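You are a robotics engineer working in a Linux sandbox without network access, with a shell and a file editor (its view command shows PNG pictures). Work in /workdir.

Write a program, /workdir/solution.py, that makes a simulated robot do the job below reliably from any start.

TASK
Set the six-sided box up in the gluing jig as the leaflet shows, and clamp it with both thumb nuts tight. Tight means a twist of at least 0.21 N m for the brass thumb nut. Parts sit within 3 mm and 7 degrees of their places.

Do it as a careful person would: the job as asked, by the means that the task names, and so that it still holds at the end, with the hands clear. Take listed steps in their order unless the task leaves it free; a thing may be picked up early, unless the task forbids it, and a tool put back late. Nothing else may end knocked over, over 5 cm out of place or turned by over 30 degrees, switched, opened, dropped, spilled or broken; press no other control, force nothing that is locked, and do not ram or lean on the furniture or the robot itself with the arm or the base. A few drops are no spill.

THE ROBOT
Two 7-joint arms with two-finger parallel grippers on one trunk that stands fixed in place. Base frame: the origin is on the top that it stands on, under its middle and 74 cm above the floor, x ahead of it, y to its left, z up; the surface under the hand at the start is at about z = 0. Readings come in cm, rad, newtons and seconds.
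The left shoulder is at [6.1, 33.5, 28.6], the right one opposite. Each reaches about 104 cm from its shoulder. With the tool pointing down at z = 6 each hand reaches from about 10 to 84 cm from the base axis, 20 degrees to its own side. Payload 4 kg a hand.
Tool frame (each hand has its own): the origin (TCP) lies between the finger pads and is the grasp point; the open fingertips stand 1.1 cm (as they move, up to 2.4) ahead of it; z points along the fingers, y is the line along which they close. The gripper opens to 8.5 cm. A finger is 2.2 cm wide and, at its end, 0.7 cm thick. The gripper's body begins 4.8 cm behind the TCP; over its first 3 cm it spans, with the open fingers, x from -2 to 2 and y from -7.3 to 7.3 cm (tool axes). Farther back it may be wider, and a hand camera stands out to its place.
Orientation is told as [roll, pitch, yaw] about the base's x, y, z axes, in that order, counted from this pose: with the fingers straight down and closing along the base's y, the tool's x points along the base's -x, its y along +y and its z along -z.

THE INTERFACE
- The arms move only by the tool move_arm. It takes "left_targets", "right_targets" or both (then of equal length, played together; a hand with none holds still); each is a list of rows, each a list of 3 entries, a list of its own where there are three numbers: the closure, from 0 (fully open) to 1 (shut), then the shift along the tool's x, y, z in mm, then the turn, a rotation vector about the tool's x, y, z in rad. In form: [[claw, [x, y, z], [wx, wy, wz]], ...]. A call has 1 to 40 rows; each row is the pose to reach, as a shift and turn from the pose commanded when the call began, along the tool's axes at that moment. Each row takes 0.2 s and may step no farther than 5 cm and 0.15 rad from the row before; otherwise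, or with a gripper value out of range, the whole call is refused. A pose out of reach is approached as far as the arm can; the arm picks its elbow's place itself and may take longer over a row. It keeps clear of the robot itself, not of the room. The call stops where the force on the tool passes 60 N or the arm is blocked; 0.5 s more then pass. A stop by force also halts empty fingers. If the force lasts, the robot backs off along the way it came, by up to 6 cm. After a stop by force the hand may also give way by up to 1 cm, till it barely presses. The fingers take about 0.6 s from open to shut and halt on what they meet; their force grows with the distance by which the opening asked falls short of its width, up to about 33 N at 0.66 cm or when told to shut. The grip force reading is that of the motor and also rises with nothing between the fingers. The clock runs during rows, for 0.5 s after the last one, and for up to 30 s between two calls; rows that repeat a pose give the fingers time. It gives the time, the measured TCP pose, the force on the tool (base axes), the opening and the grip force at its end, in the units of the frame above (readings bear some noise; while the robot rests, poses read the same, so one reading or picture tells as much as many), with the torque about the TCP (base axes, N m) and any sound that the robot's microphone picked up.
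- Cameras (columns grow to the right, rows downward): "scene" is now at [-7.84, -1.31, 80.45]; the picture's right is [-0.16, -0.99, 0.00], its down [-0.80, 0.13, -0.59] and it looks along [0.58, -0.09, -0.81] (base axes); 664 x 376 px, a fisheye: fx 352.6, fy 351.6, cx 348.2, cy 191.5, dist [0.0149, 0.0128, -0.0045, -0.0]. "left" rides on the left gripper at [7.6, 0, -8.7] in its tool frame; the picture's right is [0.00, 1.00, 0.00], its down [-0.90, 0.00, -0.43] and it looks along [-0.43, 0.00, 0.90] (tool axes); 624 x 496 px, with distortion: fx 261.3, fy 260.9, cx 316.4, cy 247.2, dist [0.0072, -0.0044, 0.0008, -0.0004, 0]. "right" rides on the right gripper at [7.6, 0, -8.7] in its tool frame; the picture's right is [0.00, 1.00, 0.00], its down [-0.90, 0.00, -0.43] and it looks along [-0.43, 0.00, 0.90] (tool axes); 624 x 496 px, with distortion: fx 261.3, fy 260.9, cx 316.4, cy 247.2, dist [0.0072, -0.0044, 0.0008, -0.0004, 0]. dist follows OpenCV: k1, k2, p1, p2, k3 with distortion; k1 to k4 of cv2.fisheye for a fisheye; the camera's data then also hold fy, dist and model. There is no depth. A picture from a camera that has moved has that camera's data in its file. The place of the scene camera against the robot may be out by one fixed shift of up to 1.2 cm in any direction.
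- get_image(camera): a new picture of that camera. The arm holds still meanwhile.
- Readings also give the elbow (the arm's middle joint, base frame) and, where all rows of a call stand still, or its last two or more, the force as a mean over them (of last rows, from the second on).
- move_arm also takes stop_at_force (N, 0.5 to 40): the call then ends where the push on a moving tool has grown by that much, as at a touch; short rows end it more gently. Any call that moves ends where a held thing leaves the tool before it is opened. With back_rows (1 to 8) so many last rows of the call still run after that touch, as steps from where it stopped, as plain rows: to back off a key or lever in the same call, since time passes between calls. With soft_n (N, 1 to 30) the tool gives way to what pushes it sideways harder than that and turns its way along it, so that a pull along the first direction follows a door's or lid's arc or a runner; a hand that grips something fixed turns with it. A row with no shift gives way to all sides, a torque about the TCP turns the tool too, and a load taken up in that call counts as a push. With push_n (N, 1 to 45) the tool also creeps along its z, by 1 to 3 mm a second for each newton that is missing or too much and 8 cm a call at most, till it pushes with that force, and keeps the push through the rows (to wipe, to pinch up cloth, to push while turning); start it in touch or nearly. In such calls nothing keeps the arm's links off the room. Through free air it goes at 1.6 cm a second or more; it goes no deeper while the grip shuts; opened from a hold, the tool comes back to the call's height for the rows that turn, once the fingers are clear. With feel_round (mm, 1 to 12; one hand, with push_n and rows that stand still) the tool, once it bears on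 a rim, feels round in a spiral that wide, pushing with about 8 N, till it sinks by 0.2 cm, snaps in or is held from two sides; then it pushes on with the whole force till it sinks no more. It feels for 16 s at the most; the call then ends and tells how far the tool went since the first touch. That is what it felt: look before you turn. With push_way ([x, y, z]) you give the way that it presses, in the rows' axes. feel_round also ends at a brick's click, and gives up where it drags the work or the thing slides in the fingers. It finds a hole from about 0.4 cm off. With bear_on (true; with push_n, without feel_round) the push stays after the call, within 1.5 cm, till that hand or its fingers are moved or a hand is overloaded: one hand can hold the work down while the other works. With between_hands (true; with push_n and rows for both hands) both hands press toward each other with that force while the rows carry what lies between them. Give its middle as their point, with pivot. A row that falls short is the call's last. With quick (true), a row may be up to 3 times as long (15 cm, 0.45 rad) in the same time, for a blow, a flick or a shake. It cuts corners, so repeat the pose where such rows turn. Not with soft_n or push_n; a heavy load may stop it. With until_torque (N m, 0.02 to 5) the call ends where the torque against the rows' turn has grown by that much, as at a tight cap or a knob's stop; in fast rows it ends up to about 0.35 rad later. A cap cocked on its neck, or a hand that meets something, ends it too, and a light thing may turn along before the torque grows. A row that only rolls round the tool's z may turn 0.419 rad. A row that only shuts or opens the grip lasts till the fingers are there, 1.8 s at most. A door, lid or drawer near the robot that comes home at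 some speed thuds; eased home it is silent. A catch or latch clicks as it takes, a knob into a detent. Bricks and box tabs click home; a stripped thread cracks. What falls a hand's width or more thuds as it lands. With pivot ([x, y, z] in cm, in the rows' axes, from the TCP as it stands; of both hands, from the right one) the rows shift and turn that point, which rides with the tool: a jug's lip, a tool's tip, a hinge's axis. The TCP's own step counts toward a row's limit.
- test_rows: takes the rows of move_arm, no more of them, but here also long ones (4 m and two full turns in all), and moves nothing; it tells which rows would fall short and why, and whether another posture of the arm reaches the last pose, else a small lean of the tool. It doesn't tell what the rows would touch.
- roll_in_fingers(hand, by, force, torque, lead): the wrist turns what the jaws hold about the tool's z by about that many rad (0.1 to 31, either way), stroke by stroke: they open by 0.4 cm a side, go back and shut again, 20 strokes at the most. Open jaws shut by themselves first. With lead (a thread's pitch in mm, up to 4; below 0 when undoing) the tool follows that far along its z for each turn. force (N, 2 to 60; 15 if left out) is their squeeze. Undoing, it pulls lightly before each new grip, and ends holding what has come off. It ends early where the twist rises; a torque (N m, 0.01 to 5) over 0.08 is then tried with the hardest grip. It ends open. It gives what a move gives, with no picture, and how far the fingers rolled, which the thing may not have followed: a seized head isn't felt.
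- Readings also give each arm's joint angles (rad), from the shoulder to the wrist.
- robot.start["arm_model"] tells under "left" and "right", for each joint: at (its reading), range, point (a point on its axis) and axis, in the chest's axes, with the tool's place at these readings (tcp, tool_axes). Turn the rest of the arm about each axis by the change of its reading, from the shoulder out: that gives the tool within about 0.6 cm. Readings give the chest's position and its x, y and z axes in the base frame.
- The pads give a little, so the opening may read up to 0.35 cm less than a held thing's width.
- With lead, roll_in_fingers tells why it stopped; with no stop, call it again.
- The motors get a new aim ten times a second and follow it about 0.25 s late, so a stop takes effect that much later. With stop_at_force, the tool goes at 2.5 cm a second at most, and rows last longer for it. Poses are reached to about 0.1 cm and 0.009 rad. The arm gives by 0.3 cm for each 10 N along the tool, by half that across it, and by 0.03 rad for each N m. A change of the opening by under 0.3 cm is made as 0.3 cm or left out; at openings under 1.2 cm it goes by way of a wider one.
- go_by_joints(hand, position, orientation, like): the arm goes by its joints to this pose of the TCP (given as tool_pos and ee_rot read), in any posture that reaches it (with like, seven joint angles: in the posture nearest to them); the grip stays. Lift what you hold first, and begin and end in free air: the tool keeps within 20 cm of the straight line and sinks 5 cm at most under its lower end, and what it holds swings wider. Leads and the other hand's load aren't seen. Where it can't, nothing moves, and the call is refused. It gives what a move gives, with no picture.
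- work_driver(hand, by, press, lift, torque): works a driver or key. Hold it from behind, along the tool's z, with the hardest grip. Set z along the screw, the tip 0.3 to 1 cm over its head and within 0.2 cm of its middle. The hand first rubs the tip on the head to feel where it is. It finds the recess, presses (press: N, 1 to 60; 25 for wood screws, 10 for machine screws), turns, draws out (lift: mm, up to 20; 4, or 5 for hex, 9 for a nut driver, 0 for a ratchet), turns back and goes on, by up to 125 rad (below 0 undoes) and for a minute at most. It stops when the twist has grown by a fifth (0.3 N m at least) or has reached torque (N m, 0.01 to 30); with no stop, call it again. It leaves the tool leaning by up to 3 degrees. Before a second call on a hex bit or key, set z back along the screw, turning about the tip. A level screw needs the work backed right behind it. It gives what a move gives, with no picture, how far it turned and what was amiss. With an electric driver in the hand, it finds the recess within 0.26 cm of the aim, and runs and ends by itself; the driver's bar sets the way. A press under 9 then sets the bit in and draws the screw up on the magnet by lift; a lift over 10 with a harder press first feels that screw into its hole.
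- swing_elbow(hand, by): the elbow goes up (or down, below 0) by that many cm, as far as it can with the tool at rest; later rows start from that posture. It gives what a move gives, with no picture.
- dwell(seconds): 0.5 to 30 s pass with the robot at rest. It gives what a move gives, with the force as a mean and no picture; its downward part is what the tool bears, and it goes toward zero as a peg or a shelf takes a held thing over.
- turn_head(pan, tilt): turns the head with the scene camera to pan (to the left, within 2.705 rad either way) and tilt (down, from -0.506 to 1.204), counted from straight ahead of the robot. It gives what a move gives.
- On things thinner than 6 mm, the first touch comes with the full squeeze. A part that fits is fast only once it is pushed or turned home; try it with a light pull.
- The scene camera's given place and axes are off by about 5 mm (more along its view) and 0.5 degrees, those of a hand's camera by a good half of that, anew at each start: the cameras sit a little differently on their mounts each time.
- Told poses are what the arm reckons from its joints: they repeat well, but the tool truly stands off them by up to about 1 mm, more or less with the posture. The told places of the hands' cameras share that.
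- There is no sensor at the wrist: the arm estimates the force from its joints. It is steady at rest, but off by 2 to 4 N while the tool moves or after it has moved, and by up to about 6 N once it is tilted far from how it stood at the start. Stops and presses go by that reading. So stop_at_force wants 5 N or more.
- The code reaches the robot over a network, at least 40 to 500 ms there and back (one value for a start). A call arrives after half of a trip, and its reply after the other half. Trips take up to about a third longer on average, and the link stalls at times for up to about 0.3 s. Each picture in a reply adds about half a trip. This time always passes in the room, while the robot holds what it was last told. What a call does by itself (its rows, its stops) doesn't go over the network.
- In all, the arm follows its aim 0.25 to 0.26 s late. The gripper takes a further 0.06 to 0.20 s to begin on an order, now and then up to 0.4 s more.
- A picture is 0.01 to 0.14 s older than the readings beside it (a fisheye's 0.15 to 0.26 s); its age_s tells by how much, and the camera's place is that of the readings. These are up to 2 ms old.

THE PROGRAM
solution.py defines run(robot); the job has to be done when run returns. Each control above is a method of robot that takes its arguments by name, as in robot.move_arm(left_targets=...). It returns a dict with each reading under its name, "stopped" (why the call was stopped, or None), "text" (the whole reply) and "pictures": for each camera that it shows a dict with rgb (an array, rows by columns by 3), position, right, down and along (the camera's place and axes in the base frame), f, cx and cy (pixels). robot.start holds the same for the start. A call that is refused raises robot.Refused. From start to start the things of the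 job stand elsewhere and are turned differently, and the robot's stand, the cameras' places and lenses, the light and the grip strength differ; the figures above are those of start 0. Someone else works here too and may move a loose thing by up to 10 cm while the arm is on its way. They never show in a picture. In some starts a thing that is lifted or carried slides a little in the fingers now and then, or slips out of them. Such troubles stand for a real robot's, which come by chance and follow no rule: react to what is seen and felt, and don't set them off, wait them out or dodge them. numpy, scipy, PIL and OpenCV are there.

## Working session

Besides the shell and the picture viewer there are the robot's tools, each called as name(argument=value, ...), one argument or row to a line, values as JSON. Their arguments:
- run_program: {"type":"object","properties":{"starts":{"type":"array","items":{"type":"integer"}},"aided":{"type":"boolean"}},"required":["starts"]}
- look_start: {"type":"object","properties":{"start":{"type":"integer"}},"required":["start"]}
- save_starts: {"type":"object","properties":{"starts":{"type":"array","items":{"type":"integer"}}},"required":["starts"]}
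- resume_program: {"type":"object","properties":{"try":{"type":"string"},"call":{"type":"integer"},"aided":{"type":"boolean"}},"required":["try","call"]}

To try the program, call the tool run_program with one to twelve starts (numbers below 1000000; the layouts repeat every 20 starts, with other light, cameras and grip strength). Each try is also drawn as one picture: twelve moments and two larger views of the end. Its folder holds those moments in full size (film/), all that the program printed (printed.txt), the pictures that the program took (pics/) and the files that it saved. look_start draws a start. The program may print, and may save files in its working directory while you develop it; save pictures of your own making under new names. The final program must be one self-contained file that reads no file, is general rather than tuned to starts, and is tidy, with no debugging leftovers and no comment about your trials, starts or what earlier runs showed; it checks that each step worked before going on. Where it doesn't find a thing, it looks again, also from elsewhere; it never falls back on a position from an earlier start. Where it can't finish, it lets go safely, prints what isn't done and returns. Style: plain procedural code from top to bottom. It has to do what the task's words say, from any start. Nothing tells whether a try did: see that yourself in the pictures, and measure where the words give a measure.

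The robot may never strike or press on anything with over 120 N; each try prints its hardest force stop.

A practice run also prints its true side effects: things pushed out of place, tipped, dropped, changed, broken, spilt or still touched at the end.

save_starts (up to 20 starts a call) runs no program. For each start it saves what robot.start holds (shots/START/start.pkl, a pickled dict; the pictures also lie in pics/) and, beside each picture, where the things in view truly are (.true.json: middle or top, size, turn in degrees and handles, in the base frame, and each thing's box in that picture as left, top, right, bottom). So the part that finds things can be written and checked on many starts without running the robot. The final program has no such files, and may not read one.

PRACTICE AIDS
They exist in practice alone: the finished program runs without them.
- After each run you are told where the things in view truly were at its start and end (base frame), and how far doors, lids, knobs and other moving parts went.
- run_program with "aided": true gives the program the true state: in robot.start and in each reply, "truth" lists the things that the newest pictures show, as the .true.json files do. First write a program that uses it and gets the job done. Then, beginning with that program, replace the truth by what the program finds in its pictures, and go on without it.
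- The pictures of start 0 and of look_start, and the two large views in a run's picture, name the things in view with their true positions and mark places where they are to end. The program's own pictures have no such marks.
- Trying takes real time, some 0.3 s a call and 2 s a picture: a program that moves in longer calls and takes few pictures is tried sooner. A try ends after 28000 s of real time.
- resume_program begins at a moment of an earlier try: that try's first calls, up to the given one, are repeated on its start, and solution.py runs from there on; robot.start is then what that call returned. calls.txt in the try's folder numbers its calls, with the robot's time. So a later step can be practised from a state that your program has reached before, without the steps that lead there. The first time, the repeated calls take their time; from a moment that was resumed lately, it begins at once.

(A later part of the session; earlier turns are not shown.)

```bash
cd /workdir && cat src/c_see.py src/d_find.py
```

```text
# ---------------------------------------------------------------- pictures

def camera_pose(picture):
    pose = np.eye(4)
    axes = np.transpose([picture["right"], picture["down"], picture["along"]])
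    pose[:3, :3], pose[:3, 3] = Rotation.from_matrix(axes).as_matrix(), picture["position"]
    return pose


def look(hand):
    return as_view(hand, STATE["robot"].get_image(camera=hand)["pictures"][hand], reading(hand, "width"))


def as_view(hand, picture, opening):
    """A picture with what the fitting needs: its lens, the slopes of its colours and where the fingers hide things."""
    image = np.asarray(picture["rgb"], np.float32)
    view = {"hand": hand, "told": camera_pose(picture), "image": cv2.GaussianBlur(image, (0, 0), 0.6),
            "lens": (picture["f"], picture["fy"], picture["cx"], picture["cy"], *picture["dist"][:4])}
    soft = cv2.GaussianBlur(image, (0, 0), 1.0)
    dx, dy = (cv2.Sobel(soft, cv2.CV_32F, *order, scale=1 / 8) for order in ((1, 0), (0, 1)))
    view["slopes"] = cv2.GaussianBlur(np.dstack([dx * dx, dx * dy, dy * dy]).reshape(*dx.shape[:2], 3, 3).sum(3),
                                      (0, 0), 0.7)
    view["field"] = np.zeros(image.shape[:2], np.uint8)
    view["field"][4:int(picture["cy"] + 0.62 * picture["fy"]), 4:-4] = 1
    into_camera = inv(STATE[hand]["mount"] @ STATE[hand]["mount_error"])
    view["fingers"], view["free"] = placed(into_camera, swollen(fingers(round(opening, 1)), 0.1)), view["field"].copy()
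    for one in view["fingers"]:
        hull = cv2.convexHull(np.round(to_pixels(view, corners([one]))).astype(np.int32))
        cv2.fillConvexPoly(view["free"], hull, 0)
    return view


def eye(view):
    """Where the camera truly was."""
    return inv(STATE[view["hand"]]["jig"]) @ view["told"] @ STATE[view["hand"]]["mount_error"]


def tool_of(view):
    return inv(STATE[view["hand"]]["jig"]) @ view["told"] @ inv(STATE[view["hand"]]["mount"])


def to_pixels(view, points):
    """Points in the camera's frame as columns and rows."""
    fx, fy, cx, cy, k1, k2, p1, p2 = view["lens"]
    depth = np.maximum(points[..., 2], 0.5)
    x, y = points[..., 0] / depth, points[..., 1] / depth
    r2 = np.minimum(x * x + y * y, 3)
    gain = 1 + r2 * (k1 + r2 * k2)
    return np.stack([fx * (x * gain + 2 * p1 * x * y + p2 * (r2 + 2 * x * x)) + cx,
                     fy * (y * gain + 2 * p2 * x * y + p1 * (r2 + 2 * y * y)) + cy], -1)


def sample(image, pixels):
    column = np.clip(pixels[..., 0] + 0.5, 0, image.shape[1] - 1).astype(int)
    return image[np.clip(pixels[..., 1] + 0.5, 0, image.shape[0] - 1).astype(int), column]


def in_sight(view, points, rows):
    """For edge samples in the camera's frame: their pixels, their normals there and which of them face the camera."""
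    pixels = to_pixels(view, points)
    along = rows[:, 3:5] * points[..., 2:] - points[..., :2] * rows[:, 5:6]
    across = along[..., ::-1] * [1, -1] / (norm(along, axis=-1, keepdims=True) + 1e-9)
    away = norm(points, axis=-1)
    one, other = (-view["lens"][0] * (points * rows[:, k:k + 3]).sum(-1) / away ** 2 for k in (6, 9))
    bend = (rows[:, 6:9] * rows[:, 9:12]).sum(1) / norm(rows[:, 6:9], axis=1) / norm(rows[:, 9:12], axis=1)
    crease = (np.minimum(one, other) > 2.2) & ((bend < 0.9) | (norm(rows[:, 6:9], axis=1) > 8.9))
    return pixels, across, ((one * other < 0) | crease) & (points[..., 2] > 1)


def nearest_edges(view, pixels, across, reach):
    """Looks across each sample for the steepest change of colour: how far off it is, and whether there is one."""
    steps = np.arange(-reach - 1, reach + 1.01, 0.5)
    profile = 0
    for side in (-1.2, 0, 1.2):
        spots = (pixels + side * across[:, ::-1] * [1, -1])[:, None] + steps[:, None] * across[:, None]
        profile = profile + cv2.remap(view["image"], spots.astype(np.float32), None, cv2.INTER_LINEAR) / 3
    slope, steps = norm(profile[:, 2:] - profile[:, :-2], axis=2), steps[2:-2]
    before, here, after = slope[:, :-2], slope[:, 1:-1], slope[:, 2:]
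    peaks = np.where((here >= before) & (here >= after) & (here > 3.5), np.sqrt(here), 0)
    best = np.arange(len(pixels)), np.argmax(peaks * np.exp(-(steps / reach) ** 2), 1)
    bow = np.minimum(before[best] - 2 * here[best] + after[best], -1e-6)
    return steps[best[1]] + 0.25 * (before[best] - after[best]) / bow, peaks[best] > 0


def fit(views, edges, pose, slack, cover=(), tint=None, pivot=None, reaches=(4, 2.5, 1.5, 1.5), mount_slack=(0,) * 6):
    """Moves a shape from its guessed pose till its edges lie on those of the pictures.

    slack tells how far it may be off, along and about the pivot's axes. Gives the pose, the share of
    its visible edges that were found and the change of the camera's mount.
    """
    pivot = frame(*pose[:3, 3]) if pivot is None else pivot
    sigma = np.r_[slack[:3], np.radians(slack[3:]), mount_slack[:3], np.radians(mount_slack[3:])]
    free, change = np.flatnonzero(sigma), np.zeros(12)
    eyes, rest = [eye(view) for view in views], inv(pivot) @ pose

    def relative(camera, change):
        return inv(camera @ twist(change[6:])) @ pivot @ twist(change[:6]) @ rest

    def misses(change):
        return np.concatenate([((to_pixels(view, moved(relative(camera, change), points)) - target) * across).sum(1)
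                               for view, camera, points, target, across in matches])

    for reach in reaches:
        matches, visible = [], 0
        for view, camera in zip(views, eyes):
            rows = turned(relative(camera, change), edges)
            pixels, across, shown = in_sight(view, rows[:, :3], rows)
            shown &= sample(view["field"], pixels) > 0
            shown[shown] = ~hidden(np.zeros(3), rows[shown, :3], view["fingers"] + placed(inv(camera), cover))
            if shown.any():
                pixels, across, visible = pixels[shown], across[shown], visible + shown.sum()
                shift, found = nearest_edges(view, pixels, across, reach)
                if tint and reach < 2:
                    found &= np.any([sample(tinted(view, tint), pixels + side * across) for side in (-2, 2)], axis=0)
                matches.append((view, camera, edges[shown][found, :3],
                                (pixels + shift[:, None] * across)[found], across[found]))
        if visible < 8:
            return pose, 0.0, np.eye(4)
        for _ in range(3):
            error = misses(change)
            slopes = np.transpose([(misses(change + 1e-4 * np.eye(12)[k]) - error) / 1e-4 for k in free])
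            weighted = slopes.T * 4 / (1 + (3.5 * error / reach) ** 2)
            change[free] -= np.linalg.solve(weighted @ slopes + np.diag(sigma[free] ** -2.0),
                                            weighted @ error + change[free] / sigma[free] ** 2)
    return pivot @ twist(change[:6]) @ rest, (np.abs(misses(change)) < 0.8).sum() / visible, twist(change[6:])


def scan(view, edges, pose, shifts):
    """How well the picture's edges match a shape at a pose, for each of many shifts of it."""
    into_camera = inv(eye(view))
    rows = turned(into_camera @ pose, edges)
    scores = []
    for chunk in np.array_split(shifts @ into_camera[:3, :3].T, len(shifts) // 1500 + 1):
        pixels, across, facing = in_sight(view, rows[:, :3] + chunk[:, None], rows)
        shown = facing & (sample(view["free"], pixels) > 0)
        xx, xy, yy = np.moveaxis(sample(view["slopes"], pixels), -1, 0)
        steep = xx * across[..., 0] ** 2 + 2 * xy * across[..., 0] * across[..., 1] + yy * across[..., 1] ** 2
        strength = np.maximum(np.sqrt(np.abs(steep)) - np.sqrt(np.abs(xx + yy - steep)), 0)
        scores.append((shown * strength / (strength + 5)).sum(1) / np.maximum(shown.sum(1), 0.5 * facing.sum(1) + 1))
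    return np.concatenate(scores)


def best_match(view, edges, poses, shifts):
    """Each pose at the shift that suits the picture best, with its score, the best first."""
    scores = [scan(view, thinned(edges), pose, shifts) for pose in poses]
    return sorted(((one.max(), frame(*shifts[one.argmax()]) @ pose) for one, pose in zip(scores, poses)),
                  key=lambda match: -match[0])


def thinned(edges, count=140):
    return edges[np.random.default_rng(0).permutation(len(edges))[:count]]


def grid(xs, ys, zs=(0,)):
    return np.stack(np.meshgrid(xs, ys, zs), -1).reshape(-1, 3).astype(float)


def span(reach, step):
    count = int(reach / step)
    return np.arange(-count, count + 1) * step


def tinted(view, tint):
    """Where the picture may show a material, judged by its colour against the bench's."""
    if tint not in view:
        bench = STATE[view["hand"]]["bench_colour"]
        soft = cv2.GaussianBlur(view["image"], (0, 0), 1.8 if tint == "green" else 1)
        red, green, blue = np.moveaxis(np.log((soft + 4) / (bench + 4)), -1, 0)
        warm, yellow = red - green, green - blue
        mask = {"red": (warm > 0.45) & (yellow < 0.25),
                "brass": (yellow > 0.5) | ((green > 0.3) & (yellow > 0.15) & (warm < 0.08)),
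                "green": (yellow - warm > 0.044) & (yellow < 0.3) & (warm < 0.03) | (green < -0.45) & (warm < 0.05),
                "wood": (yellow > 0.15) & (warm > -0.02) & (warm < 0.4) & (green > -0.3),
                "card": (yellow > 0.06) & (yellow < 0.32) & (warm > 0) & (warm < 0.25)}[tint]
        view[tint] = cv2.morphologyEx(mask.astype(np.uint8), cv2.MORPH_CLOSE, np.ones((5, 5))) > 0
    return view[tint]


# ---------------------------------------------------------------- finding the jig and the parts

TINT = {"wall": "card", "block": "red", "board": "card", "pad": "wood", "bar": "green", "nut": "brass"}
# Points of a part that have its colour, from wherever they are seen.
CORE = {
    "wall": grid([0, -2, 2], [0], [3.2, 4]),
    "block": grid([-0.3], [0], [2.75, 1, 4.5]),
    "board": np.vstack([(0, 0, 0.15), np.c_[hexagon(3.3), np.full(6, 0.15)]]),
    "pad": np.vstack([(0, 0, 0.9), np.c_[hexagon(3.9), np.full(6, 0.9)]]),
    "bar": grid([0, -4, 4, -8, 8], [0], [0.9]),
    "nut": grid([0, -0.9, 0.9], [0], [1.2]),
}
BENCH_AREA = (-42, 36), (-62, 44)
# How a part stands to begin with: its pose, its possible turns and where on the bench it may be.
STANDS = {
    "wall": [(frame(z=0.6), [90], ((-8, 14), (17, 22)))],
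    "block": [(frame(), range(0, 360, 10), BENCH_AREA)],
    "board": [(frame(z=5.9, roll=90), [90], ((-6, -2), (30, 37)))],
    "pad": [(frame(), range(0, 60, 3), BENCH_AREA)],
    "bar": [(frame(), np.arange(0, 180, 1.5), BENCH_AREA)],
    "nut": [(frame(), [0], BENCH_AREA)],
}
ON_BENCH = (0.4, 0.4, 0.02, 0.2, 0.2, 8)


def middle_of(kind, pose):
    return (pose @ BOXES[kind][0][0])[:3, 3]


def bench_colour(view):
    """The commonest colour of a picture taken from above."""
    colours = cv2.GaussianBlur(view["image"], (0, 0), 2)[view["free"] > 0][::7]
    hues = np.diff(np.log(colours + 4), axis=1)
    counts, *bins = np.histogram2d(*hues.T, bins=np.arange(-0.6, 0.6, 0.01))
    peak = np.unravel_index(cv2.GaussianBlur(counts, (0, 0), 1.5).argmax(), counts.shape)
    return np.median(colours[norm(hues - [bins[0][peak[0]], bins[1][peak[1]]] - 0.005, axis=1) < 0.04], axis=0)


def candidates(view, edges, tint, core, stands, within=None):
    """Poses at which a shape has the right colour, the best match of edges first."""
    into_camera, mask, edges = inv(eye(view)), tinted(view, tint), thinned(edges)

    def has_tint(points, unseen):
        pixels = to_pixels(view, moved(into_camera, points))
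        return np.where(sample(view["free"], pixels) > 0, sample(mask, pixels), unseen)

    found = []
    for stand, turns, (xs, ys) in stands:
        stand = frame(*-moved(stand, core[0])[:2]) @ stand
        places = grid(np.arange(*xs, 0.25), np.arange(*ys, 0.25))
        if within is not None:
            places = places[norm(places[:, :2] - within[0][:2], axis=1) < within[1]]
        places = places[has_tint(places + moved(stand, core[0]), False)]
        for turn in turns:
            pose, shifts = frame(yaw=turn) @ stand, places
            for point in moved(pose, core[1:]):
                shifts = shifts[has_tint(shifts + point, True)]
            if len(shifts):
                scores = scan(view, edges, pose, shifts)
                found += [(scores[k], frame(*shifts[k]) @ pose) for k in np.argsort(-scores)[:40] if scores[k] > 0.2]
    return sorted(found, key=lambda one: -one[0])


def overlap(kind, one, other):
    return distance(moved(one, CORE[kind]), placed(other, BOXES[kind])).min() < 0.8


def spot(view, kind, stands, within=None):
    """The parts of a kind that a picture shows, each with the share of its edges that was found."""
    tried, found = [], []
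    for _, guess in candidates(view, EDGES[kind], TINT[kind], CORE[kind], stands, within):
        if len(tried) >= 30:
            break
        if any(gap(guess, one) < (0.7, 0) and gap(guess, one)[1] < 25 for one in tried):
            continue
        if sum(overlap(kind, guess, one) for one in tried) >= 3:
            continue
        tried.append(guess)
        pose, support, _ = fit([view], EDGES[kind], guess, ON_BENCH, STATE["fixed"], TINT[kind])
        if support > 0.55 and distance(middle_of(kind, pose)[None], STATE["fixed"])[0] > 0:
            found.append((support, pose))
    parts = []
    for support, pose in sorted(found, key=lambda one: -one[0]):
        if not any(overlap(kind, pose, other) for _, other in parts):
            parts.append((support, pose))
    return parts


def share_in_sight(view, kind, pose):
    rows = turned(inv(eye(view)) @ pose, EDGES[kind])
    pixels, _, facing = in_sight(view, rows[:, :3], rows)
    return sample(view["free"], pixels)[facing].sum() / max(facing.sum(), 1)


def take_stock(view, kinds, within=None):
    """Brings the list of loose parts up to date with a picture."""
    for kind in kinds:
        seen = [pose for _, pose in spot(view, kind, STANDS[kind], within)
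                if not any(overlap(kind, pose, one) for one in STATE["seated"][kind].values())]
        kept = [pose for pose in STATE["loose"][kind] if not any(overlap(kind, pose, one) for one in seen)]
        STATE["loose"][kind] = kept + seen


def sighting(hand, target, away, headings, leans=(0,), below=12.0):
    """A pose from which the camera sees a point that far off and that many degrees from the tool's axis."""
    sight = STATE[hand]["mount"][:3, 3] + away * np.array([-np.sin(np.radians(below)), 0, np.cos(np.radians(below))])
    for lean, heading in itertools.product(leans, headings):
        pose = tool_at(*target, heading, lean) @ frame(*-sight)
        angles = posture(hand, pose)
        if angles is not None and clearance(hand, pose, 8.5, obstacles(), angles) > 1.5:
            return pose
    return None


def park(hand):
    """Takes a hand up and out of the other's way."""
    side = 1 if hand == "left" else -1
    pose = inv(STATE[hand]["jig"]) @ tool_at(32, 36 * side, 33, 180)
    return gap(tool(hand), pose)[0] < 1 or travel(hand, pose) or jump(hand, pose, posture(hand, pose)) is None


def find_jig(hand):
    """Looks for the jig from above, from one place after another, and gives its pose."""
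    side = 1 if hand == "left" else -1
    core = np.vstack([(0, 0, 2.6), np.c_[hexagon(3.5), np.full(6, 2.6)]])
    for x, y in ((36, 5 * side), (28, -10 * side), (42, 20 * side), (44, -10 * side)):
        pose = sighting(hand, (x, y, 0), 43, (180, 225, 135), (10,), 15)
        if pose is None or not travel(hand, pose):
            continue
        view = look(hand)
        STATE[hand]["bench_colour"] = bench_colour(view)
        stands = [(frame(), range(-90, 90, 3), ((10, 70), (-40, 40)))]
        for _, guess in candidates(view, JIG_EDGES, "wood", core, stands)[:1]:
            jig, support, _ = fit([view], JIG_EDGES, guess, (0.5, 0.5, 0.4, 0.4, 0.4, 3))
            if support > 0.6:
                return frame(*jig[:2, 3], yaw=np.degrees(np.arctan2(jig[1, 0], jig[0, 0])))
    return None


def calibrate(hand):
    """Views the jig from all round to learn both where it is and how the camera truly sits on the hand."""
    side = 1 if hand == "left" else -1
    if STATE[hand]["bench_colour"] is None:
        pose = sighting(hand, (-8, 0, 0), 38, (180, 225, 135), (10,), 15)
        if pose is None or not travel(hand, pose):
            return False
        STATE[hand]["bench_colour"] = bench_colour(look(hand))
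    views = []
    for heading, lean, away in ((180, 0, 23), (90, -20, 26), (10, 0, 23), (-80, 0, 23), (-150, 20, 23)):
        pose = sighting(hand, (0, 0, 2), away, side * (heading + np.array([0, 20, -20, 40, -40])), (lean,))
        if pose is not None and travel(hand, pose):
            views.append(look(hand))
    if len(views) < 3:
        return False
    jig = np.eye(4)
    for slack, reaches in (((1, 1, 0.1, 0.05, 0.05, 2), (9, 7, 5, 3)), ((1, 1, 0.05, 0.05, 0.05, 2), (3, 2, 1.5, 1.5))):
        jig, support, change = fit(views, JIG_EDGES, jig, slack, reaches=reaches, mount_slack=(0.4,) * 6)
        STATE[hand]["mount_error"] = STATE[hand]["mount_error"] @ change
    STATE[hand]["jig"] = STATE[hand]["jig"] @ jig
    return support > 0.6


def find_leaflet(hand):
    """Finds where the leaflet stands behind the jig. Gives its boxes, wider ones if it is not made out."""
    for y in (0, -15, 15):
        pose = sighting(hand, (12, y, 0), 42, (180, 200, 160), (15, 5, 25), 20)
        if pose is not None and travel(hand, pose):
            view, shifts = look(hand), grid(np.arange(12, 24, 0.25), span(20, 0.25))
            _, guess = best_match(view, LEAFLET_EDGES, [frame(yaw=turn) for turn in span(8, 1)], shifts)[0]
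            leaflet, support, _ = fit([view], LEAFLET_EDGES, guess, (0.5, 0.5, 0, 0, 1, 2))
            if support > 0.5:
                return placed(leaflet, LEAFLET_BOXES)
    return placed(frame(16, -3), LEAFLET_BOXES) + placed(frame(16, 8), LEAFLET_BOXES)


LOOKOUTS = {"left": [(3, 22, 27), (10, 32, 32), (-6, 26, 30), (18, 28, 30), (-18, 15, 34)],
            "right": [(-12, -20, 38), (8, -36, 38), (-12, -46, 36), (-20, 2, 34), (20, -42, 32), (-26, -18, 30),
                      (-26, -48, 30), (4, -12, 30)]}


def missing(kind):
    return len(SEATS[kind]) - len(STATE["seated"][kind]) - len(STATE["loose"][kind])


def survey(hand, kinds):
    """Looks over the bench from one place after another till all the loose parts of these kinds are found."""
    park(OTHER[hand])
    set_opening(hand, 8.5)
    for kind in kinds:
        STATE["loose"][kind] = []
    for x, y, away in LOOKOUTS[hand]:
        pose = sighting(hand, (x, y, 0), away, (180, 210, 150, 240, 120, 270, 90, 0), (5,), 15)
        if pose is not None and travel(hand, pose):
            take_stock(look(hand), kinds)
        if all(missing(kind) <= 0 for kind in kinds):
            return
```

```bash
cd /workdir && cat src/e_move.py
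```

```text
# ---------------------------------------------------------------- choosing a grip

def grip_at(point, heading, lean, depth, width, cost=0.0):
    """A way to hold a part: the tool's pose in the part's frame, with the point that deep between the fingertips."""
    return {"tool": tool_at(*point, heading, lean) @ frame(z=depth - fingertip(width)), "width": width,
            "cost": cost + abs(lean) / 20}


def low_grip(x, heading, lean, width, foot, cost=0.0):
    """A grip whose lowest finger corner stands at a given height."""
    return grip_at((x, 0, foot + 1.1 * abs(np.sin(np.radians(lean)))), heading, lean, 0, width, cost)


LEANS = (0, 10, -10, 20, -20, 30, -30, 40, -40, 48, -48)
# The grips with which a part can be set in the jig.
GRIPS = {
    "wall": [grip_at((x, 0, 3.7), heading, lean, 0.8, 0.3, abs(x) / 3)
             for x in (0, -1.4, 1.4) for heading in (0, 180) for lean in LEANS[:7]],
    "block": [grip_at((-0.45, 0, 4.5), heading, lean, 0.9, 2.6) for heading in (0, 180) for lean in LEANS[:9]],
    "board": [dict(one, tool=frame(z=0.15, yaw=side, roll=-90) @ one["tool"], cost=one["cost"] + abs(side) / 30)
              for one in (grip_at((0, 0, 4.5), heading, lean, 1.0, 0.3, abs(lean) / 5)
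                          for heading in (0, 180) for lean in LEANS[:5]) for side in (0, 60, -60)],
    "pad": [low_grip(0, heading, lean, 3.55, 1.2) for heading in range(0, 360, 30) for lean in LEANS[:5]],
    "bar": [low_grip(x, heading, lean, 2.6, 0.25, abs(x) / 1.5)
            for x in (0, -1.5, 1.5, -3, 3) for heading in (0, 180) for lean in LEANS[:7]],
    "nut": [low_grip(0, heading, 0, 2.95, 0.35) for heading in range(0, 360, 30)],
}
# Further grips, good enough to move a part to another place on the bench.
SHIFTING_GRIPS = {
    "block": [grip_at((-0.5, 0, 4.3), heading, lean, 1.2, width, cost) for lean in LEANS
              for heading, width, cost in ((0, 2.6, 0), (180, 2.6, 0), (90, 2.8, 0.5), (270, 2.8, 0.5))],
    "pad": [low_grip(0, heading, lean, 3.55, 1.2) for heading in range(0, 360, 30) for lean in LEANS[:9]],
    "bar": [low_grip(x, heading, lean, 2.6, 0.25, abs(x) / 1.5)
            for x in (0, -2.5, 2.5, -5, 5) for heading in (0, 180) for lean in LEANS],
    "nut": [low_grip(0, heading, lean, 2.95, 0.3) for heading in range(0, 360, 30) for lean in LEANS],
}
SYMMETRIES = {
    "wall": [frame(), frame(yaw=180)],
    "block": [frame()],
    "board": [frame(yaw=yaw) @ side for yaw in range(0, 360, 60) for side in (frame(), frame(z=0.3, roll=180))],
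    "pad": [frame(yaw=yaw) for yaw in range(0, 360, 60)],
    "bar": [frame(), frame(yaw=180)],
    "nut": [frame(), frame(yaw=180)],
}
SPARE = 1.4         # how much wider than a part the fingers open around it
HOVER = 7.0         # how high over its grip the hand takes its last look


def reach_cost(hand, pose, width, boxes):
    """What speaks against coming straight down to a pose, or None where it can't be done."""
    if pose[2, 2] > -0.55:
        return None
    low = posture(hand, pose)
    high = None if low is None else posture(hand, raised(pose, HOVER))
    if high is None or np.abs(low - high).max() > 0.7:
        return None
    least = min(clearance(hand, raised(pose, lift), width + SPARE, boxes, low if lift == 0 else None)
                for lift in (0, 1.5, 3, 5, HOVER))
    if least < 0.1 or arms_apart(hand, pose, low) < 1:
        return None
    return 6 * max(0, 0.9 - least) + 3 * max(0, abs(low[6]) - 2.3) + 0.05 * abs(low[6] - joints(hand)[6])


def plan(hand, parts, goals, grips):
    """The best part to take, the grip to take it with and the goal to bring it to, or None."""
    best, arrivals = None, {}
    for grip in sorted(grips, key=lambda one: one["cost"]):
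        if best and grip["cost"] > best["cost"]:
            break
        for part in parts:
            pose = part @ grip["tool"]
            cost = None if abs(pose[2, 1]) > 0.3 else reach_cost(hand, pose, grip["width"], obstacles(without=part))
            if cost is None:
                continue
            for number, goal in enumerate(goals):
                key = id(grip), number
                if key not in arrivals:
                    arrivals[key] = reach_cost(hand, goal @ grip["tool"], grip["width"], obstacles())
                if arrivals[key] is not None and (best is None or grip["cost"] + cost + arrivals[key] < best["cost"]):
                    best = {"cost": grip["cost"] + cost + arrivals[key], "part": part, "grip": grip, "goal": goal}
    return best


def free_places(kind):
    """Yields, place by place, the poses in which a part could stand free on the bench within easy reach."""
    hand, boxes = HAND[kind], obstacles()
    shoulder = moved(inv(STATE[hand]["jig"]), STATE["chest"] + STATE["model"][hand]["point"][1])
    places = grid(np.arange(-20, 25, 4), np.arange(-52, 40, 4))
    ease = np.abs(norm(places[:, :2] - shoulder[:2], axis=1) - 42) + 0.3 * np.abs(places[:, 1] - shoulder[1])
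    for place in places[np.argsort(ease)]:
        poses = [frame(*place, yaw=yaw) for yaw in range(0, 360, 30)]
        poses = [pose for pose in poses if distance(skin(placed(pose, BOXES[kind]), 1.5), boxes).min() > 2.5]
        if poses:
            yield poses


def plan_shift(kind, goals):
    """A way to move a part to a place from which it can be brought to one of the goals, or None."""
    for poses in itertools.islice(free_places(kind), 6):
        handy = [pose for pose in poses if plan(HAND[kind], [pose], goals, GRIPS[kind])]
        for hand in (HAND[kind], OTHER[HAND[kind]]):
            move = plan(hand, STATE["loose"][kind], handy, SHIFTING_GRIPS[kind])
            if move:
                return dict(move, hand=hand)
    return None


# ---------------------------------------------------------------- picking up and setting down

def forget(kind, part):
    STATE["loose"][kind] = [one for one in STATE["loose"][kind] if one is not part]


def look_again(views, kind, part):
    """The pose of a loose part in close pictures, or None if it is no longer about there."""
    shifts, guesses = grid(span(0.6, 0.1), span(0.6, 0.1)), []
    for turn in (0, -4, 4):
        guess = frame(*part[:3, 3], yaw=turn) @ frame(*-part[:3, 3]) @ part
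        scores = sum(scan(view, thinned(EDGES[kind]), guess, shifts) for view in views)
        guesses.append(frame(*shifts[scores.argmax()]) @ guess)
    pose, support, _ = max((fit(views, EDGES[kind], guess, ON_BENCH, obstacles(without=part), TINT[kind])
                            for guess in [part] + guesses), key=lambda one: one[1])
    return pose if support > 0.5 else None


def pick(hand, kind, part, grip):
    """Looks at a part from close by, grips it and lifts it. Tells whether it is in the hand."""
    above, views = raised(part @ grip["tool"], HOVER), []
    set_opening(hand, 8.5)
    if grip["width"] < 1:
        facing = np.degrees(np.arctan2(above[1, 1], above[0, 1]))
        pose = sighting(hand, middle_of(kind, part), 21, (facing, facing + 180), (10, 0, 20, -25, -40), 20)
        if pose is not None and travel(hand, pose):
            views.append(look(hand))
    arrived = travel(hand, above)
    if arrived:
        views.append(look(hand))
    found = look_again(views, kind, part) if arrived else None
    forget(kind, part)
    if found is None:
        return False
    pose = found @ grip["tool"]
    set_opening(hand, grip["width"] + SPARE)
    if slide(hand, raised(pose, HOVER - 2)) or slide(hand, pose, 0.5, stop_at_force=10):
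        slide(hand, raised(pose, HOVER))
        return False
    set_opening(hand, 0)
    offset = (inv(pose) @ tool(hand))[:3, 3] * [1, 0, 1]
    STATE[hand]["load"] = {"kind": kind, "width": grip["width"], "grip": frame(*-offset) @ inv(grip["tool"])}
    if not still_held(hand):
        let_go(hand)
        return False
    slide(hand, raised(pose, 2), 0.7)
    slide(hand, raised(pose, HOVER))
    return still_held(hand)


def find_in_fingers(hand, view):
    """The held part's pose as a picture shows it, where it may have slid in the fingers, or None."""
    load, own = STATE[hand]["load"], view["hand"] == hand
    edges, tint, at = EDGES[load["kind"]], TINT[load["kind"]], tool_of(view) if own else tool(hand)
    pivot, expected = at @ frame(z=1.5), at @ load["grip"]
    if own and load["width"] < 1:
        pose, support, _ = fit([view], edges, expected, (0.1, 0.05, 0.03, 0, 0.3, 0), (), tint, pivot)
        return pose if support > 0.5 else None
    slack = 0.3, 0.05, 0.3, 0, 3, 6 if load["kind"] == "pad" else 0
    cover = [] if own else placed(at, swollen(fingers(0.3), 0.15))
    pose, support, _ = fit([view], edges, expected, slack, cover, tint, pivot)
    if support < 0.8:
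        tilted = [pivot @ frame(pitch=tilt) @ inv(pivot) @ expected for tilt in span(24, 2)]
        for _, guess in best_match(view, edges, tilted, grid(span(1.2, 0.1), [0], span(1.6, 0.1)) @ at[:3, :3].T)[:3]:
            other, better, _ = fit([view], edges, guess, slack, cover, tint, pivot)
            if better > support + 0.04:
                pose, support = other, better
    return pose if support > 0.5 else None


def measure_grip(hand, view):
    """Takes over the grip that a picture shows. The other hand's picture counts only for a plain slide."""
    load, pose = STATE[hand]["load"], find_in_fingers(hand, view)
    if pose is None:
        return False
    if view["hand"] == hand:
        load["grip"] = inv(tool_of(view)) @ pose
        return True
    grip = inv(tool(hand)) @ pose
    grip[1, 3] = load["grip"][1, 3]
    off = gap(grip, load["grip"])
    if off[0] > 0.3 or off[1] > 2:
        load["grip"] = grip
    return True


def jig_in(view):
    """Where a close picture shows the jig, which takes up the arm's small errors in this posture."""
    load = STATE[view["hand"]]["load"]
    cover = obstacles() + placed(tool_of(view) @ load["grip"], BOXES[load["kind"]])
    pose, support, _ = fit([view], JIG_EDGES, np.eye(4), (0.1, 0.1, 0, 0, 0, 0.2), cover, reaches=(3, 2, 1.5))
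    return pose if support > 0.5 else np.eye(4)


def holding(hand, part):
    """The tool's pose that brings the held part to a pose."""
    return part @ inv(STATE[hand]["load"]["grip"])


def short_of(hand, goal):
    """How far the held part stands above its goal."""
    return tool(hand)[2, 3] - holding(hand, goal)[2, 3]


def let_go(hand, rise=HOVER):
    load, STATE[hand]["load"] = STATE[hand]["load"], None
    set_opening(hand, load["width"] + SPARE)
    slide(hand, raised(aim(hand), rise))


def set_down(hand, goal):
    """Carries the held part to a free place, lowers it till it touches and lets go. Tells whether that worked."""
    kind = STATE[hand]["load"]["kind"]
    if not travel(hand, holding(hand, raised(goal, 4))):
        return False
    measure_grip(hand, look(hand))
    slide(hand, holding(hand, raised(goal, 1.5)), 0.5, stop_at_force=10)
    slide(hand, holding(hand, raised(goal, -0.3)), 0.15, stop_at_force=7)
    if not still_held(hand):
        return False
    let_go(hand)
    STATE["loose"][kind].append(goal)
    return True


def feel_for_seat(hand, goal, breadth):
    """Presses the held part lightly on what stopped it and rubs it round till it sinks. Tells whether it did."""
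    centre = aim(hand)
    slide(hand, raised(centre, -0.2), 0.1)
    level = tool(hand)[2, 3]
    pressed = raised(centre, min(-0.2, level - 0.22 - centre[2, 3]))
    for half_turn in range(9):
        turns = np.linspace(half_turn, half_turn + 1, 5 + half_turn)[1:] - 0.5
        reach = 0.06 + 0.04 * turns
        offsets = np.c_[reach * np.sin(np.pi * turns), breadth * reach * np.cos(np.pi * turns)] @ goal[:2, :2].T
        if play(hand, [frame(*offset) @ pressed for offset in offsets]):
            return False
        if tool(hand)[2, 3] < level - 0.12:
            slide(hand, frame(*(tool(hand) - aim(hand))[:2, 3]) @ aim(hand))
            return True
    slide(hand, centre)
    return False


def lower_into(hand, goal, outward, entry):
    """Brings the held part down beside its seat, in to the entry and then home. Tells whether it felt home."""
    thin = STATE[hand]["load"]["width"] < 1
    above = holding(hand, raised(goal, entry + 0.3))
    beside = frame(*outward) @ above
    if slide(hand, raised(beside, 1.2), 1.0, stop_at_force=10) or \
            play(hand, line(aim(hand), beside, 0.4) + line(beside, above, 0.15), stop_at_force=10):
        return False
    for _ in range(4):
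        here, depth = aim(hand), aim(hand)[2, 3] - holding(hand, goal)[2, 3] + 0.12
        first = raised(here, -min(depth, 0.55))
        play(hand, line(here, first, 0.08) + line(first, raised(here, -depth), 0.16), stop_at_force=7 if thin else 10)
        if not still_held(hand):
            return False
        if short_of(hand, goal) < 0.22:
            return True
        if short_of(hand, goal) < entry - 0.5 and seen_home(hand, goal):
            return True
        if not feel_for_seat(hand, goal, 0.5 if thin else 1):
            return False
    return False


def seen_home(hand, goal):
    """Whether the hand's camera shows the held part down in its seat rather than anywhere above it."""
    view, kind = look(hand), STATE[hand]["load"]["kind"]
    cover = obstacles()
    fits = [fit([view], EDGES[kind], raised(goal, lift), (0.1, 0.1, 0.1, 1, 1, 1), cover, TINT[kind], reaches=(2, 1.5))
            for lift in np.arange(0, 2.2, 0.3)]
    return max(fits, key=lambda one: one[1])[0][2, 3] < goal[2, 3] + 0.3
```

```bash
cd /workdir && cat src/f_job.py src/dev.py; cat ed.py dv.py lg.py
```

```text
# ---------------------------------------------------------------- the leaflet's steps

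# How far above its seat a part begins to enter it.
ENTRY = {"wall": 1.4, "block": 3.4, "pad": 0.7, "bar": 2.3, "nut": 0.3}
LEAD, THREAD_START, TIGHT = 0.125, 0.8, 0.35
BOARD_SIDE, BOARD_SLOPE = 30, 52


def watch(hand):
    """Sets a hand where its camera sees, from the side, what the other holds over the jig."""
    side = 1 if hand == "right" else -1
    pose = sighting(hand, (0, 0, 15), 32, side * np.array([90, 100, 110]), (-30,), 38)
    if gap(tool(hand), pose)[0] > 1:
        park(OTHER[hand])
        set_opening(hand, 8.5)
        return travel(hand, pose)
    return True


def check_seat(view, kind, seat, within=0.27):
    """The part's pose if the picture shows it in its seat, else None."""
    slack = (0.2, 0.2, within * 0.55, 2, 2, 0 if kind == "nut" else 4)
    pose, support, _ = fit([view], EDGES[kind], seat, slack, obstacles(without=seat), TINT[kind])
    off = norm(middle_of(kind, pose) - middle_of(kind, seat)), gap(pose, seat)[1]
    return pose if support > 0.5 and off[0] < within and off[1] < 6 else None


def fetch(kind, goals):
    """Gets a loose part into the hand with a grip that suits one of the goals. Gives that goal, or None."""
    hand = HAND[kind]
    move = plan(hand, STATE["loose"][kind], goals, GRIPS[kind])
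    if move is None and kind in SHIFTING_GRIPS:
        move = plan_shift(kind, goals)
        if move is None or not park(OTHER[move["hand"]]):
            return None
        if not pick(move["hand"], kind, move["part"], move["grip"]) or not set_down(move["hand"], move["goal"]):
            return None
        park(OTHER[hand])
        move = plan(hand, STATE["loose"][kind], goals, GRIPS[kind])
    return move["goal"] if move and pick(hand, kind, move["part"], move["grip"]) else None


def insert(hand, goal):
    """Measures the grip over the seat and lowers the held part in, several times if need be. Tells whether it is in."""
    kind = STATE[hand]["load"]["kind"]
    in_ring = kind in ("wall", "block")
    outward = 0.45 * goal[:3, 3] * [1, 1, 0] / norm(goal[:2, 3]) if in_ring else np.zeros(3)
    for _ in range(4):
        if not travel(hand, holding(hand, frame(*outward) @ raised(goal, HOVER if in_ring else 5))):
            return False
        if kind == "wall":
            measure_grip(hand, look(OTHER[hand]))
        view = look(hand)
        measure_grip(hand, view)
        there = jig_in(view) @ goal
        if lower_into(hand, there, outward, ENTRY[kind]) and (
                start_thread(hand) if kind == "nut" else seen_home(hand, there)):
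            return True
        slide(hand, raised(aim(hand), ENTRY[kind] + 2 - short_of(hand, goal)), 0.7)
        if not still_held(hand):
            return False
    return False


def set_part(kind, number):
    """One try at bringing a loose part to a seat. Tells whether it sits there."""
    hand, seat = HAND[kind], SEATS[kind][number]
    goal = fetch(kind, [seat @ turn for turn in SYMMETRIES[kind]])
    if goal is None or not insert(hand, goal):
        return False
    let_go(hand)
    set_opening(hand, 8.5)
    found = check_seat(look(hand), kind, goal)
    if found is not None:
        STATE["seated"][kind][number] = found
    return found is not None


def with_wrist_at(hand, poses, angle):
    """Of several poses of the tool, the one that the last joint takes nearest to an angle."""
    postures = [posture(hand, pose) for pose in poses]
    return int(np.argmin([99 if angles is None else abs(angles[6] - angle) for angles in postures]))


def start_thread(hand):
    """Turns the held nut onto its thread under a light push. Tells whether it then stands a light pull."""
    start = aim(hand) @ STATE[hand]["load"]["grip"]
    turns = np.linspace(0, min(4.5, joints(hand)[6] + 2.4), 36)[1:]
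    play(hand, [holding(hand, raised(start, -LEAD * turn / (2 * np.pi)) @ frame(yaw=-np.degrees(turn)))
                for turn in turns])
    here, level = aim(hand), tool(hand)[2, 3]
    play(hand, line(here, raised(here, 0.9), 0.08), stop_at_force=7)
    if tool(hand)[2, 3] > level + 0.45:
        return False
    slide(hand, raised(here, 0.1), 0.2)
    return True


def set_nut(number):
    """One try at starting a loose nut on its stud. Tells whether it is on the thread."""
    hand, seat = HAND["nut"], raised(SEATS["nut"][number], THREAD_START)
    if fetch("nut", [seat @ turn for turn in SYMMETRIES["nut"]]) is None:
        return False
    goals = [seat @ frame(yaw=yaw) for yaw in range(0, 360, 30)]
    if not insert(hand, goals[with_wrist_at(hand, [holding(hand, goal) for goal in goals], 2)]):
        return False
    let_go(hand, 4)
    STATE["seated"]["nut"][number] = seat
    return True


def tighten(number):
    """Rolls a nut down its stud till the twist has risen twice running. Tells whether it is then tight on the bar."""
    hand, seat, grip = HAND["nut"], SEATS["nut"][number], GRIPS["nut"][0]
    poses = [seat @ frame(yaw=yaw) @ grip["tool"] for yaw in range(0, 360, 30)]
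    pose, rises = poses[with_wrist_at(hand, poses, 1.2)], 0
    for _ in range(8):
        if not travel(hand, raised(pose, 5)):
            return False
        set_opening(hand, 8.5)
        found = check_seat(look(hand), "nut", STATE["seated"]["nut"][number], 0.6)
        if found is None:
            return False
        STATE["seated"]["nut"][number] = frame(*seat[:2, 3], found[2, 3])
        height = found[2, 3] - seat[2, 3]
        if rises >= 2:
            return height < 0.3
        set_opening(hand, grip["width"] + SPARE)
        if slide(hand, frame(*(found - seat)[:2, 3], max(height, 0.05)) @ pose, 0.5, stop_at_force=10):
            return False
        while rises < 2 and "twist" in (
                command("roll_in_fingers", hand=hand, by=14, force=15, torque=TIGHT, lead=10 * LEAD) or ""):
            rises += 1
        STATE[hand].update(aim=None, astray=True)
        set_opening(hand, grip["width"] + SPARE)
        slide(hand, raised(aim(hand), 4))
    return False


def board_leaning(slope, foot):
    """The board's pose as it leans at a slope on the far wall, with its foot that far from the jig's middle."""
    return frame(yaw=BOARD_SIDE) @ frame(-foot, 0, WALL_TOP, pitch=-slope) @ frame(5.3, yaw=90)


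def lay_board():
    """Stands the board on the far wall and lowers it like a lid on the lower finger."""
    hand, start = HAND["board"], board_leaning(BOARD_SLOPE, 5.05)
    goal = fetch("board", [start @ turn for turn in SYMMETRIES["board"]])
    if goal is None:
        return False
    for _ in range(3):
        if not travel(hand, holding(hand, raised(goal, 5))):
            return False
        measure_grip(hand, look(OTHER[hand]))
        slide(hand, holding(hand, raised(goal, 1.5)), 0.5, stop_at_force=10)
        slide(hand, holding(hand, raised(goal, 0.03)), 0.2, stop_at_force=7)
        if short_of(hand, goal) < 0.3:
            break
    else:
        return False
    STATE[hand]["load"], opening = None, 2.4
    set_opening(hand, opening)
    side, pose = frame(yaw=BOARD_SIDE), aim(hand)
    lower = -np.sign(pose[2, 1])
    poses = []
    for share in np.linspace(0, 1, 36)[1:]:
        slope = np.radians(np.interp(share, [0, 1], [BOARD_SLOPE - 6, 4.5]))
        edge = moved(side, (10.6 * np.cos(slope) - np.interp(share, [0, 1], [5.1, 5.33]), 0, WALL_TOP + 10.6 * np.sin(slope)))
        rest = np.array([0, lower * opening / 2, fingertip(opening) - np.interp(share, [0, 1], [1.7, 0.3])])
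        poses.append(frame(*edge - moved(pose, rest)) @ pose)
    play(hand, line(pose, poses[0], 0.3) + poses, stop_at_force=10)
    slide(hand, frame(*moved(side, (1.5, 0, 0))) @ aim(hand), 0.2)
    slide(hand, raised(aim(hand), HOVER))
    set_opening(hand, 8.5)
    travel(hand, sighting(hand, (0, 0, 6), 20, (120, 150, 180, 90)))
    found = check_seat(look(hand), "board", SEATS["board"][0])
    if found is not None:
        STATE["seated"]["board"][0] = found
    return found is not None


def set_up():
    """Finds the jig and calibrates both cameras on it. Tells whether that worked."""
    for hand in OTHER:
        pose = tool_at(32, 36 if hand == "left" else -36, 33, 180)
        jump(hand, pose, posture(hand, pose))
    jig = find_jig("left")
    if jig is None:
        return False
    for hand in OTHER:
        STATE[hand]["jig"] = jig
    STATE["fixed"] = JIG_BOXES + ROOM_BOXES + placed(frame(16), LEAFLET_BOXES)
    if not (calibrate("left") and park("left") and calibrate("right")):
        return False
    STATE["fixed"] = JIG_BOXES + ROOM_BOXES + find_leaflet("right")
    return True


def do_step(kind):
    hand = HAND[kind]
    kinds = [one for one in SEATS if HAND[one] == hand and len(STATE["seated"][one]) < len(SEATS[one])]
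    for number in range(len(SEATS[kind])):
        for attempt in range(3):
            if number in STATE["seated"][kind]:
                break
            if attempt or not STATE["loose"][kind]:
                survey(hand, kinds)
            if kind in ("wall", "board"):
                watch(OTHER[hand])
            else:
                park(OTHER[hand])
            if not (lay_board() if kind == "board" else set_nut(number) if kind == "nut" else set_part(kind, number)):
                if any(STATE[one]["load"] for one in OTHER):
                    look("left")
                    look("right")
                    return False
        if number not in STATE["seated"][kind] or (kind == "nut" and not tighten(number)):
            return False
    return True


def run(robot):
    begin(robot)
    if not set_up():
        print("Not done: the jig was not found.")
        return
    for kind in SEATS:
        if not do_step(kind):
            print("Not done:", kind)
            return
    tighten(0)
    park("right")


# ---- dev only
import pickle, time, os
np.set_printoptions(precision=2, suppress=True, linewidth=200)
DEV = {"calls": 0, "log": [], "npic": 0, "t0": time.process_time(), "truth": {}}
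def _p6(T):
    e = Rotation.from_matrix(T[:3, :3]).as_euler("xyz", degrees=True)
    return "(%.2f %.2f %.2f | %.1f %.1f %.1f)" % (*T[:3, 3], *e)
def _say(*a):
    print("[%d %.0fs]" % (DEV["calls"], STATE["reading"]["time"]), *a)
def _snap():
    return {k: v for k, v in STATE.items() if k != "robot"}
def _wrap(name, show):
    inner = globals()[name]
    def outer(*a, **k):
        out = inner(*a, **k)
        text = show(out, *a, **k)
        if text: _say(name, text)
        return out
    globals()[name] = outer
def _truth(r):
    for t in r.get("truth") or []:
        pass
    if r.get("truth"): DEV["truth"] = r["truth"]
_command = command
def command(control, **arguments):
    out = _command(control, **arguments)
    if not (out or "").startswith("refused"): DEV["calls"] += 1
    r = STATE["reading"]
    h = arguments.get("hand") or ("left" if "left_targets" in arguments else "right")
    DEV["log"].append((DEV["calls"], control, {k: v for k, v in arguments.items() if "targets" not in k}, r["time"], h, _p6(tool(h)), r[h + "_force"], r[h + "_width"], np.round(r[h + "_joint angles"], 2).tolist(), out))
    extra = [l for l in r["text"].split("\n") if l != out and not l.startswith(("time", "left_", "right_", "chest", "head", "left joints", "right joints", "truth"))]
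    if out or extra: _say(control, h, _p6(tool(h)), r[h + "_force"], r[h + "_width"], (out or "")[:70], extra or "")
    return out
def look(hand):
    r = STATE["robot"].get_image(camera=hand)
    DEV["calls"] += 1; DEV["npic"] += 1
    _truth(r)
    v = as_view(hand, r["pictures"][hand], reading(hand, "width"))
    v["n"] = DEV["npic"]
    for h in OTHER:
        if STATE[h]["load"] and r.get("truth"):
            k = STATE[h]["load"]["kind"]
            at = STATE[h]["jig"] @ tool(h) @ STATE[h]["load"]["grip"]
            mid = middle_of(k, at)
            t = min(r["truth"], key=lambda t: norm(np.array(t["centre"]) - mid))
            _say("TRUE held", t["name"], "off in part axes", (np.array(t["centre"]) - mid) @ at[:3, :3], "tilt", t["tilt"], "yaw", t["yaw"], "believed", _p6(at))
    pic = {k: x for k, x in r["pictures"][hand].items() if k != "rgb"}
    DEV.setdefault("views", []).append(pickle.dumps((v["n"], hand, pic, reading(hand, "width"), _snap(), r.get("truth"))))
    return v
_fit = fit
def fit(views, edges, pose, *a, **k):
    out = _fit(views, edges, pose, *a, **k)
    DEV["last"] = (views[0].get("n"), out[1], out[0], pose)
    return out
def _last(): return "pic %s support %.2f at %s" % (DEV["last"][0], DEV["last"][1], _p6(DEV["last"][2]))
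_wrap("find_jig", lambda o, h: _last())
_wrap("find_leaflet", lambda o, h: _last())
_wrap("calibrate", lambda o, h: "%s %s %s jig %s mount %s" % (h, o, _last(), _p6(STATE[h]["jig"]), _p6(STATE[h]["mount_error"])))
_wrap("spot", lambda o, v, kind, *a: "pic %s %s %s" % (v.get("n"), kind, " ".join("%.2f%s" % (s, _p6(p)) for s, p in o)) if o else "")
_wrap("plan_shift", lambda o, kind, *a: "%s %s cost %.1f goal %s" % (kind, o["hand"], o["cost"], _p6(o["goal"])) if o else kind + " NONE")
_wrap("seen_home", lambda o, h, g: "%s pic %d short %.2f" % (o, DEV["npic"], short_of(h, g)))
_wrap("insert", lambda o, h, g: "%s" % o)
_wrap("set_down", lambda o, h, g: "%s" % o)
_wrap("tighten", lambda o, n: "%s" % o)
_wrap("look_again", lambda o, v, kind, part: "%s %s -> %s moved %.2f %.1f" % (kind, _last(), _p6(o), *gap(part, o)) if o is not None else "NONE " + _last())
_wrap("pick", lambda o, h, kind, part, grip: "%s %s %s width %.2f part %s grip %s" % (h, kind, o, reading(h, "width"), _p6(part), _p6(grip["tool"] @ DOWN)))
_wrap("travel", lambda o, h, p: "" if o else "FAILED %s to %s" % (h, _p6(p)))
_wrap("lower_into", lambda o, h, goal, *a: "%s off %s force %s" % (o, _p6(inv(goal) @ tool(h) @ STATE[h]["load"]["grip"]), reading(h, "force")))
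_wrap("start_thread", lambda o, h: "%s %s %s" % (o, _p6(tool(h)), reading(h, "force")))
_wrap("check_seat", lambda o, v, kind, seat, *a: "%s %s %s off %s" % (kind, o is not None, _last(), _p6(inv(seat) @ DEV["last"][2])))
_wrap("feel_for_seat", lambda o, h, goal, *a: "%s off %s force %s" % (o, _p6(inv(goal) @ tool(h) @ STATE[h]["load"]["grip"]), reading(h, "force")))
_measure = measure_grip
def measure_grip(hand, view):
    before = STATE[hand]["load"]["grip"]
    out = _measure(hand, view)
    _say("measure_grip", view["hand"], out, "pic", view.get("n"), "support %.2f" % DEV["last"][1], "change in part frame", _p6(inv(before) @ STATE[hand]["load"]["grip"]))
    return out
_wrap("jig_in", lambda o, v: _last())
def _marked(name):
    inner = globals()[name]
    def outer(*a):
        DEV.setdefault("marks", {})[DEV["calls"]] = pickle.dumps(_snap())
        _say("MARK", name, *[x for x in a if isinstance(x, (str, int))])
        return inner(*a)
    globals()[name] = outer
for _n in ("set_part", "set_nut", "lay_board", "do_step", "tighten"): _marked(_n)
RESUME = None
def _resume(robot):
    import glob
    marks = pickle.load(open(glob.glob("/workdir/runs/%03d_*/dev.pkl" % RESUME[0])[0], "rb"))["marks"]
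    STATE.clear(); STATE.update(pickle.loads(marks[RESUME[1]]), robot=robot)
    DEV["calls"] = RESUME[1]
_run = run
def run(robot):
    global begin, set_up
    if RESUME:
        begin, set_up = _resume, lambda: True
    try:
        _run(robot)
    finally:
        _say("cpu %.0f" % (time.process_time() - DEV["t0"]))
        pickle.dump({k: DEV.get(k) for k in ("log", "views", "marks")}, open("dev.pkl", "wb"))
def from_view(robot, run, n):
    import glob
    dev = pickle.load(open(glob.glob("/workdir/runs/%03d_*/dev.pkl" % run)[0], "rb"))
    STATE.clear(); STATE.update(pickle.loads(dev["views"][n-1])[4], robot=robot)
def _dump():
    pickle.dump({k: DEV.get(k) for k in ("log", "views", "marks")}, open("dev.pkl", "wb"))
def sub(path, old, new, cnt=1):
    s=open("/workdir/src/"+path).read()
    assert old in s, (path, old)
    open("/workdir/src/"+path,"w").write(s.replace(old,new,cnt))
import pickle, glob, sys, os, json
import numpy as np, cv2
from PIL import Image
import importlib.util
src = "".join(open(f).read() for f in sorted(glob.glob("/workdir/src/[a-h]_*.py")))
import tempfile; _d=tempfile.mkdtemp(); open(_d+"/plain.py","w").write(src)
sys.path.insert(0,_d)
import plain as S
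from plain import *
np.set_printoptions(precision=2, suppress=True, linewidth=200)
def p6(T):
    e = Rotation.from_matrix(T[:3, :3]).as_euler("xyz", degrees=True)
    return "(%.2f %.2f %.2f | %.1f %.1f %.1f)" % (*T[:3, 3], *e)
def P(x,y,z,r,p,w): return frame(x,y,z,w,p,r)
_cache={}
def rundir(run):
    return sorted(glob.glob("/workdir/runs/%03d_*"%run))[0] if isinstance(run,int) else run
def load(run):
    if run not in _cache:
        d=rundir(run)
        dev=pickle.load(open(d+"/dev.pkl","rb"))
        pics=[f for f in sorted(glob.glob(d+"/pics/*.png"), key=lambda f:int(os.path.basename(f).split("_")[0])) if not os.path.basename(f).startswith("000")]
        _cache[run]=(dev,pics)
    return _cache[run]
def getview(run,n):
    dev,pics=load(run)
    k,hand,pic,w,snap,truth=pickle.loads(dev["views"][n-1])
    STATE.clear(); STATE.update(snap)
    off=len(pics)-len(dev["views"])
    pic=dict(pic); pic["rgb"]=np.array(Image.open(pics[n-1+max(off,0)]).convert("RGB"))
    v=as_view(hand,pic,w); v["n"]=n; v["rgb"]=pic["rgb"]; v["truth"]=truth
    return v
def draw(v,items,scale=3,crop=None,pad=40,raw=False):
    """items: (edges or kind, pose, colour)"""
    im=cv2.resize(v["rgb"],None,fx=scale,fy=scale,interpolation=cv2.INTER_CUBIC)
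    allp=[]
    for e,pose,c in items:
        e=EDGES[e] if isinstance(e,str) else e
        rows=turned(inv(eye(v))@pose,e)
        px,ac,shown=in_sight(v,rows[:,:3],rows); shown&=~hidden(np.zeros(3),rows[:,:3],v["fingers"])
        allp.append(px)
        if not raw:
            for p in px[shown]:
                cv2.circle(im,(int((p[0]+.5)*scale),int((p[1]+.5)*scale)),1,c,-1)
    if crop is None and allp:
        a=np.vstack(allp); lo=np.maximum(a.min(0)-pad,0); hi=np.minimum(a.max(0)+pad,v["rgb"].shape[1::-1])
        crop=(*lo,*hi)
    if crop is not None and crop!="all":
        x0,y0,x1,y1=[int(c*scale) for c in crop]; im=im[y0:y1,x0:x1]
    im=np.ascontiguousarray(im)
    cv2.putText(im,str(v["n"]),(4,16),0,0.6,(255,255,0),2)
    return im
def sheet(ims,cols=3,name="/workdir/v/a.png"):
    h=max(i.shape[0] for i in ims); w=max(i.shape[1] for i in ims)
    rows=(len(ims)+cols-1)//cols
    out=np.zeros((rows*h,min(cols,len(ims))*w,3),np.uint8)
    for k,i in enumerate(ims):
        out[k//cols*h:k//cols*h+i.shape[0],k%cols*w:k%cols*w+i.shape[1]]=i
    Image.fromarray(out).save(name)
G,R,B=(0,255,0),(255,0,255),(0,200,255)
import sys
from dv import *
dev,_=load(int(sys.argv[1]) if sys.argv[1].isdigit() else sys.argv[1])
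a,b=int(sys.argv[2]),int(sys.argv[3])
for l in dev["log"]:
    if a<=l[0]<=b: print(l[0],l[1][:8],{k:v for k,v in l[2].items() if k not in("position","orientation","like","hand")} or "","%.0f"%l[3],l[4][0],l[5],l[6],l[7],l[8],(l[9] or "")[:50])
```

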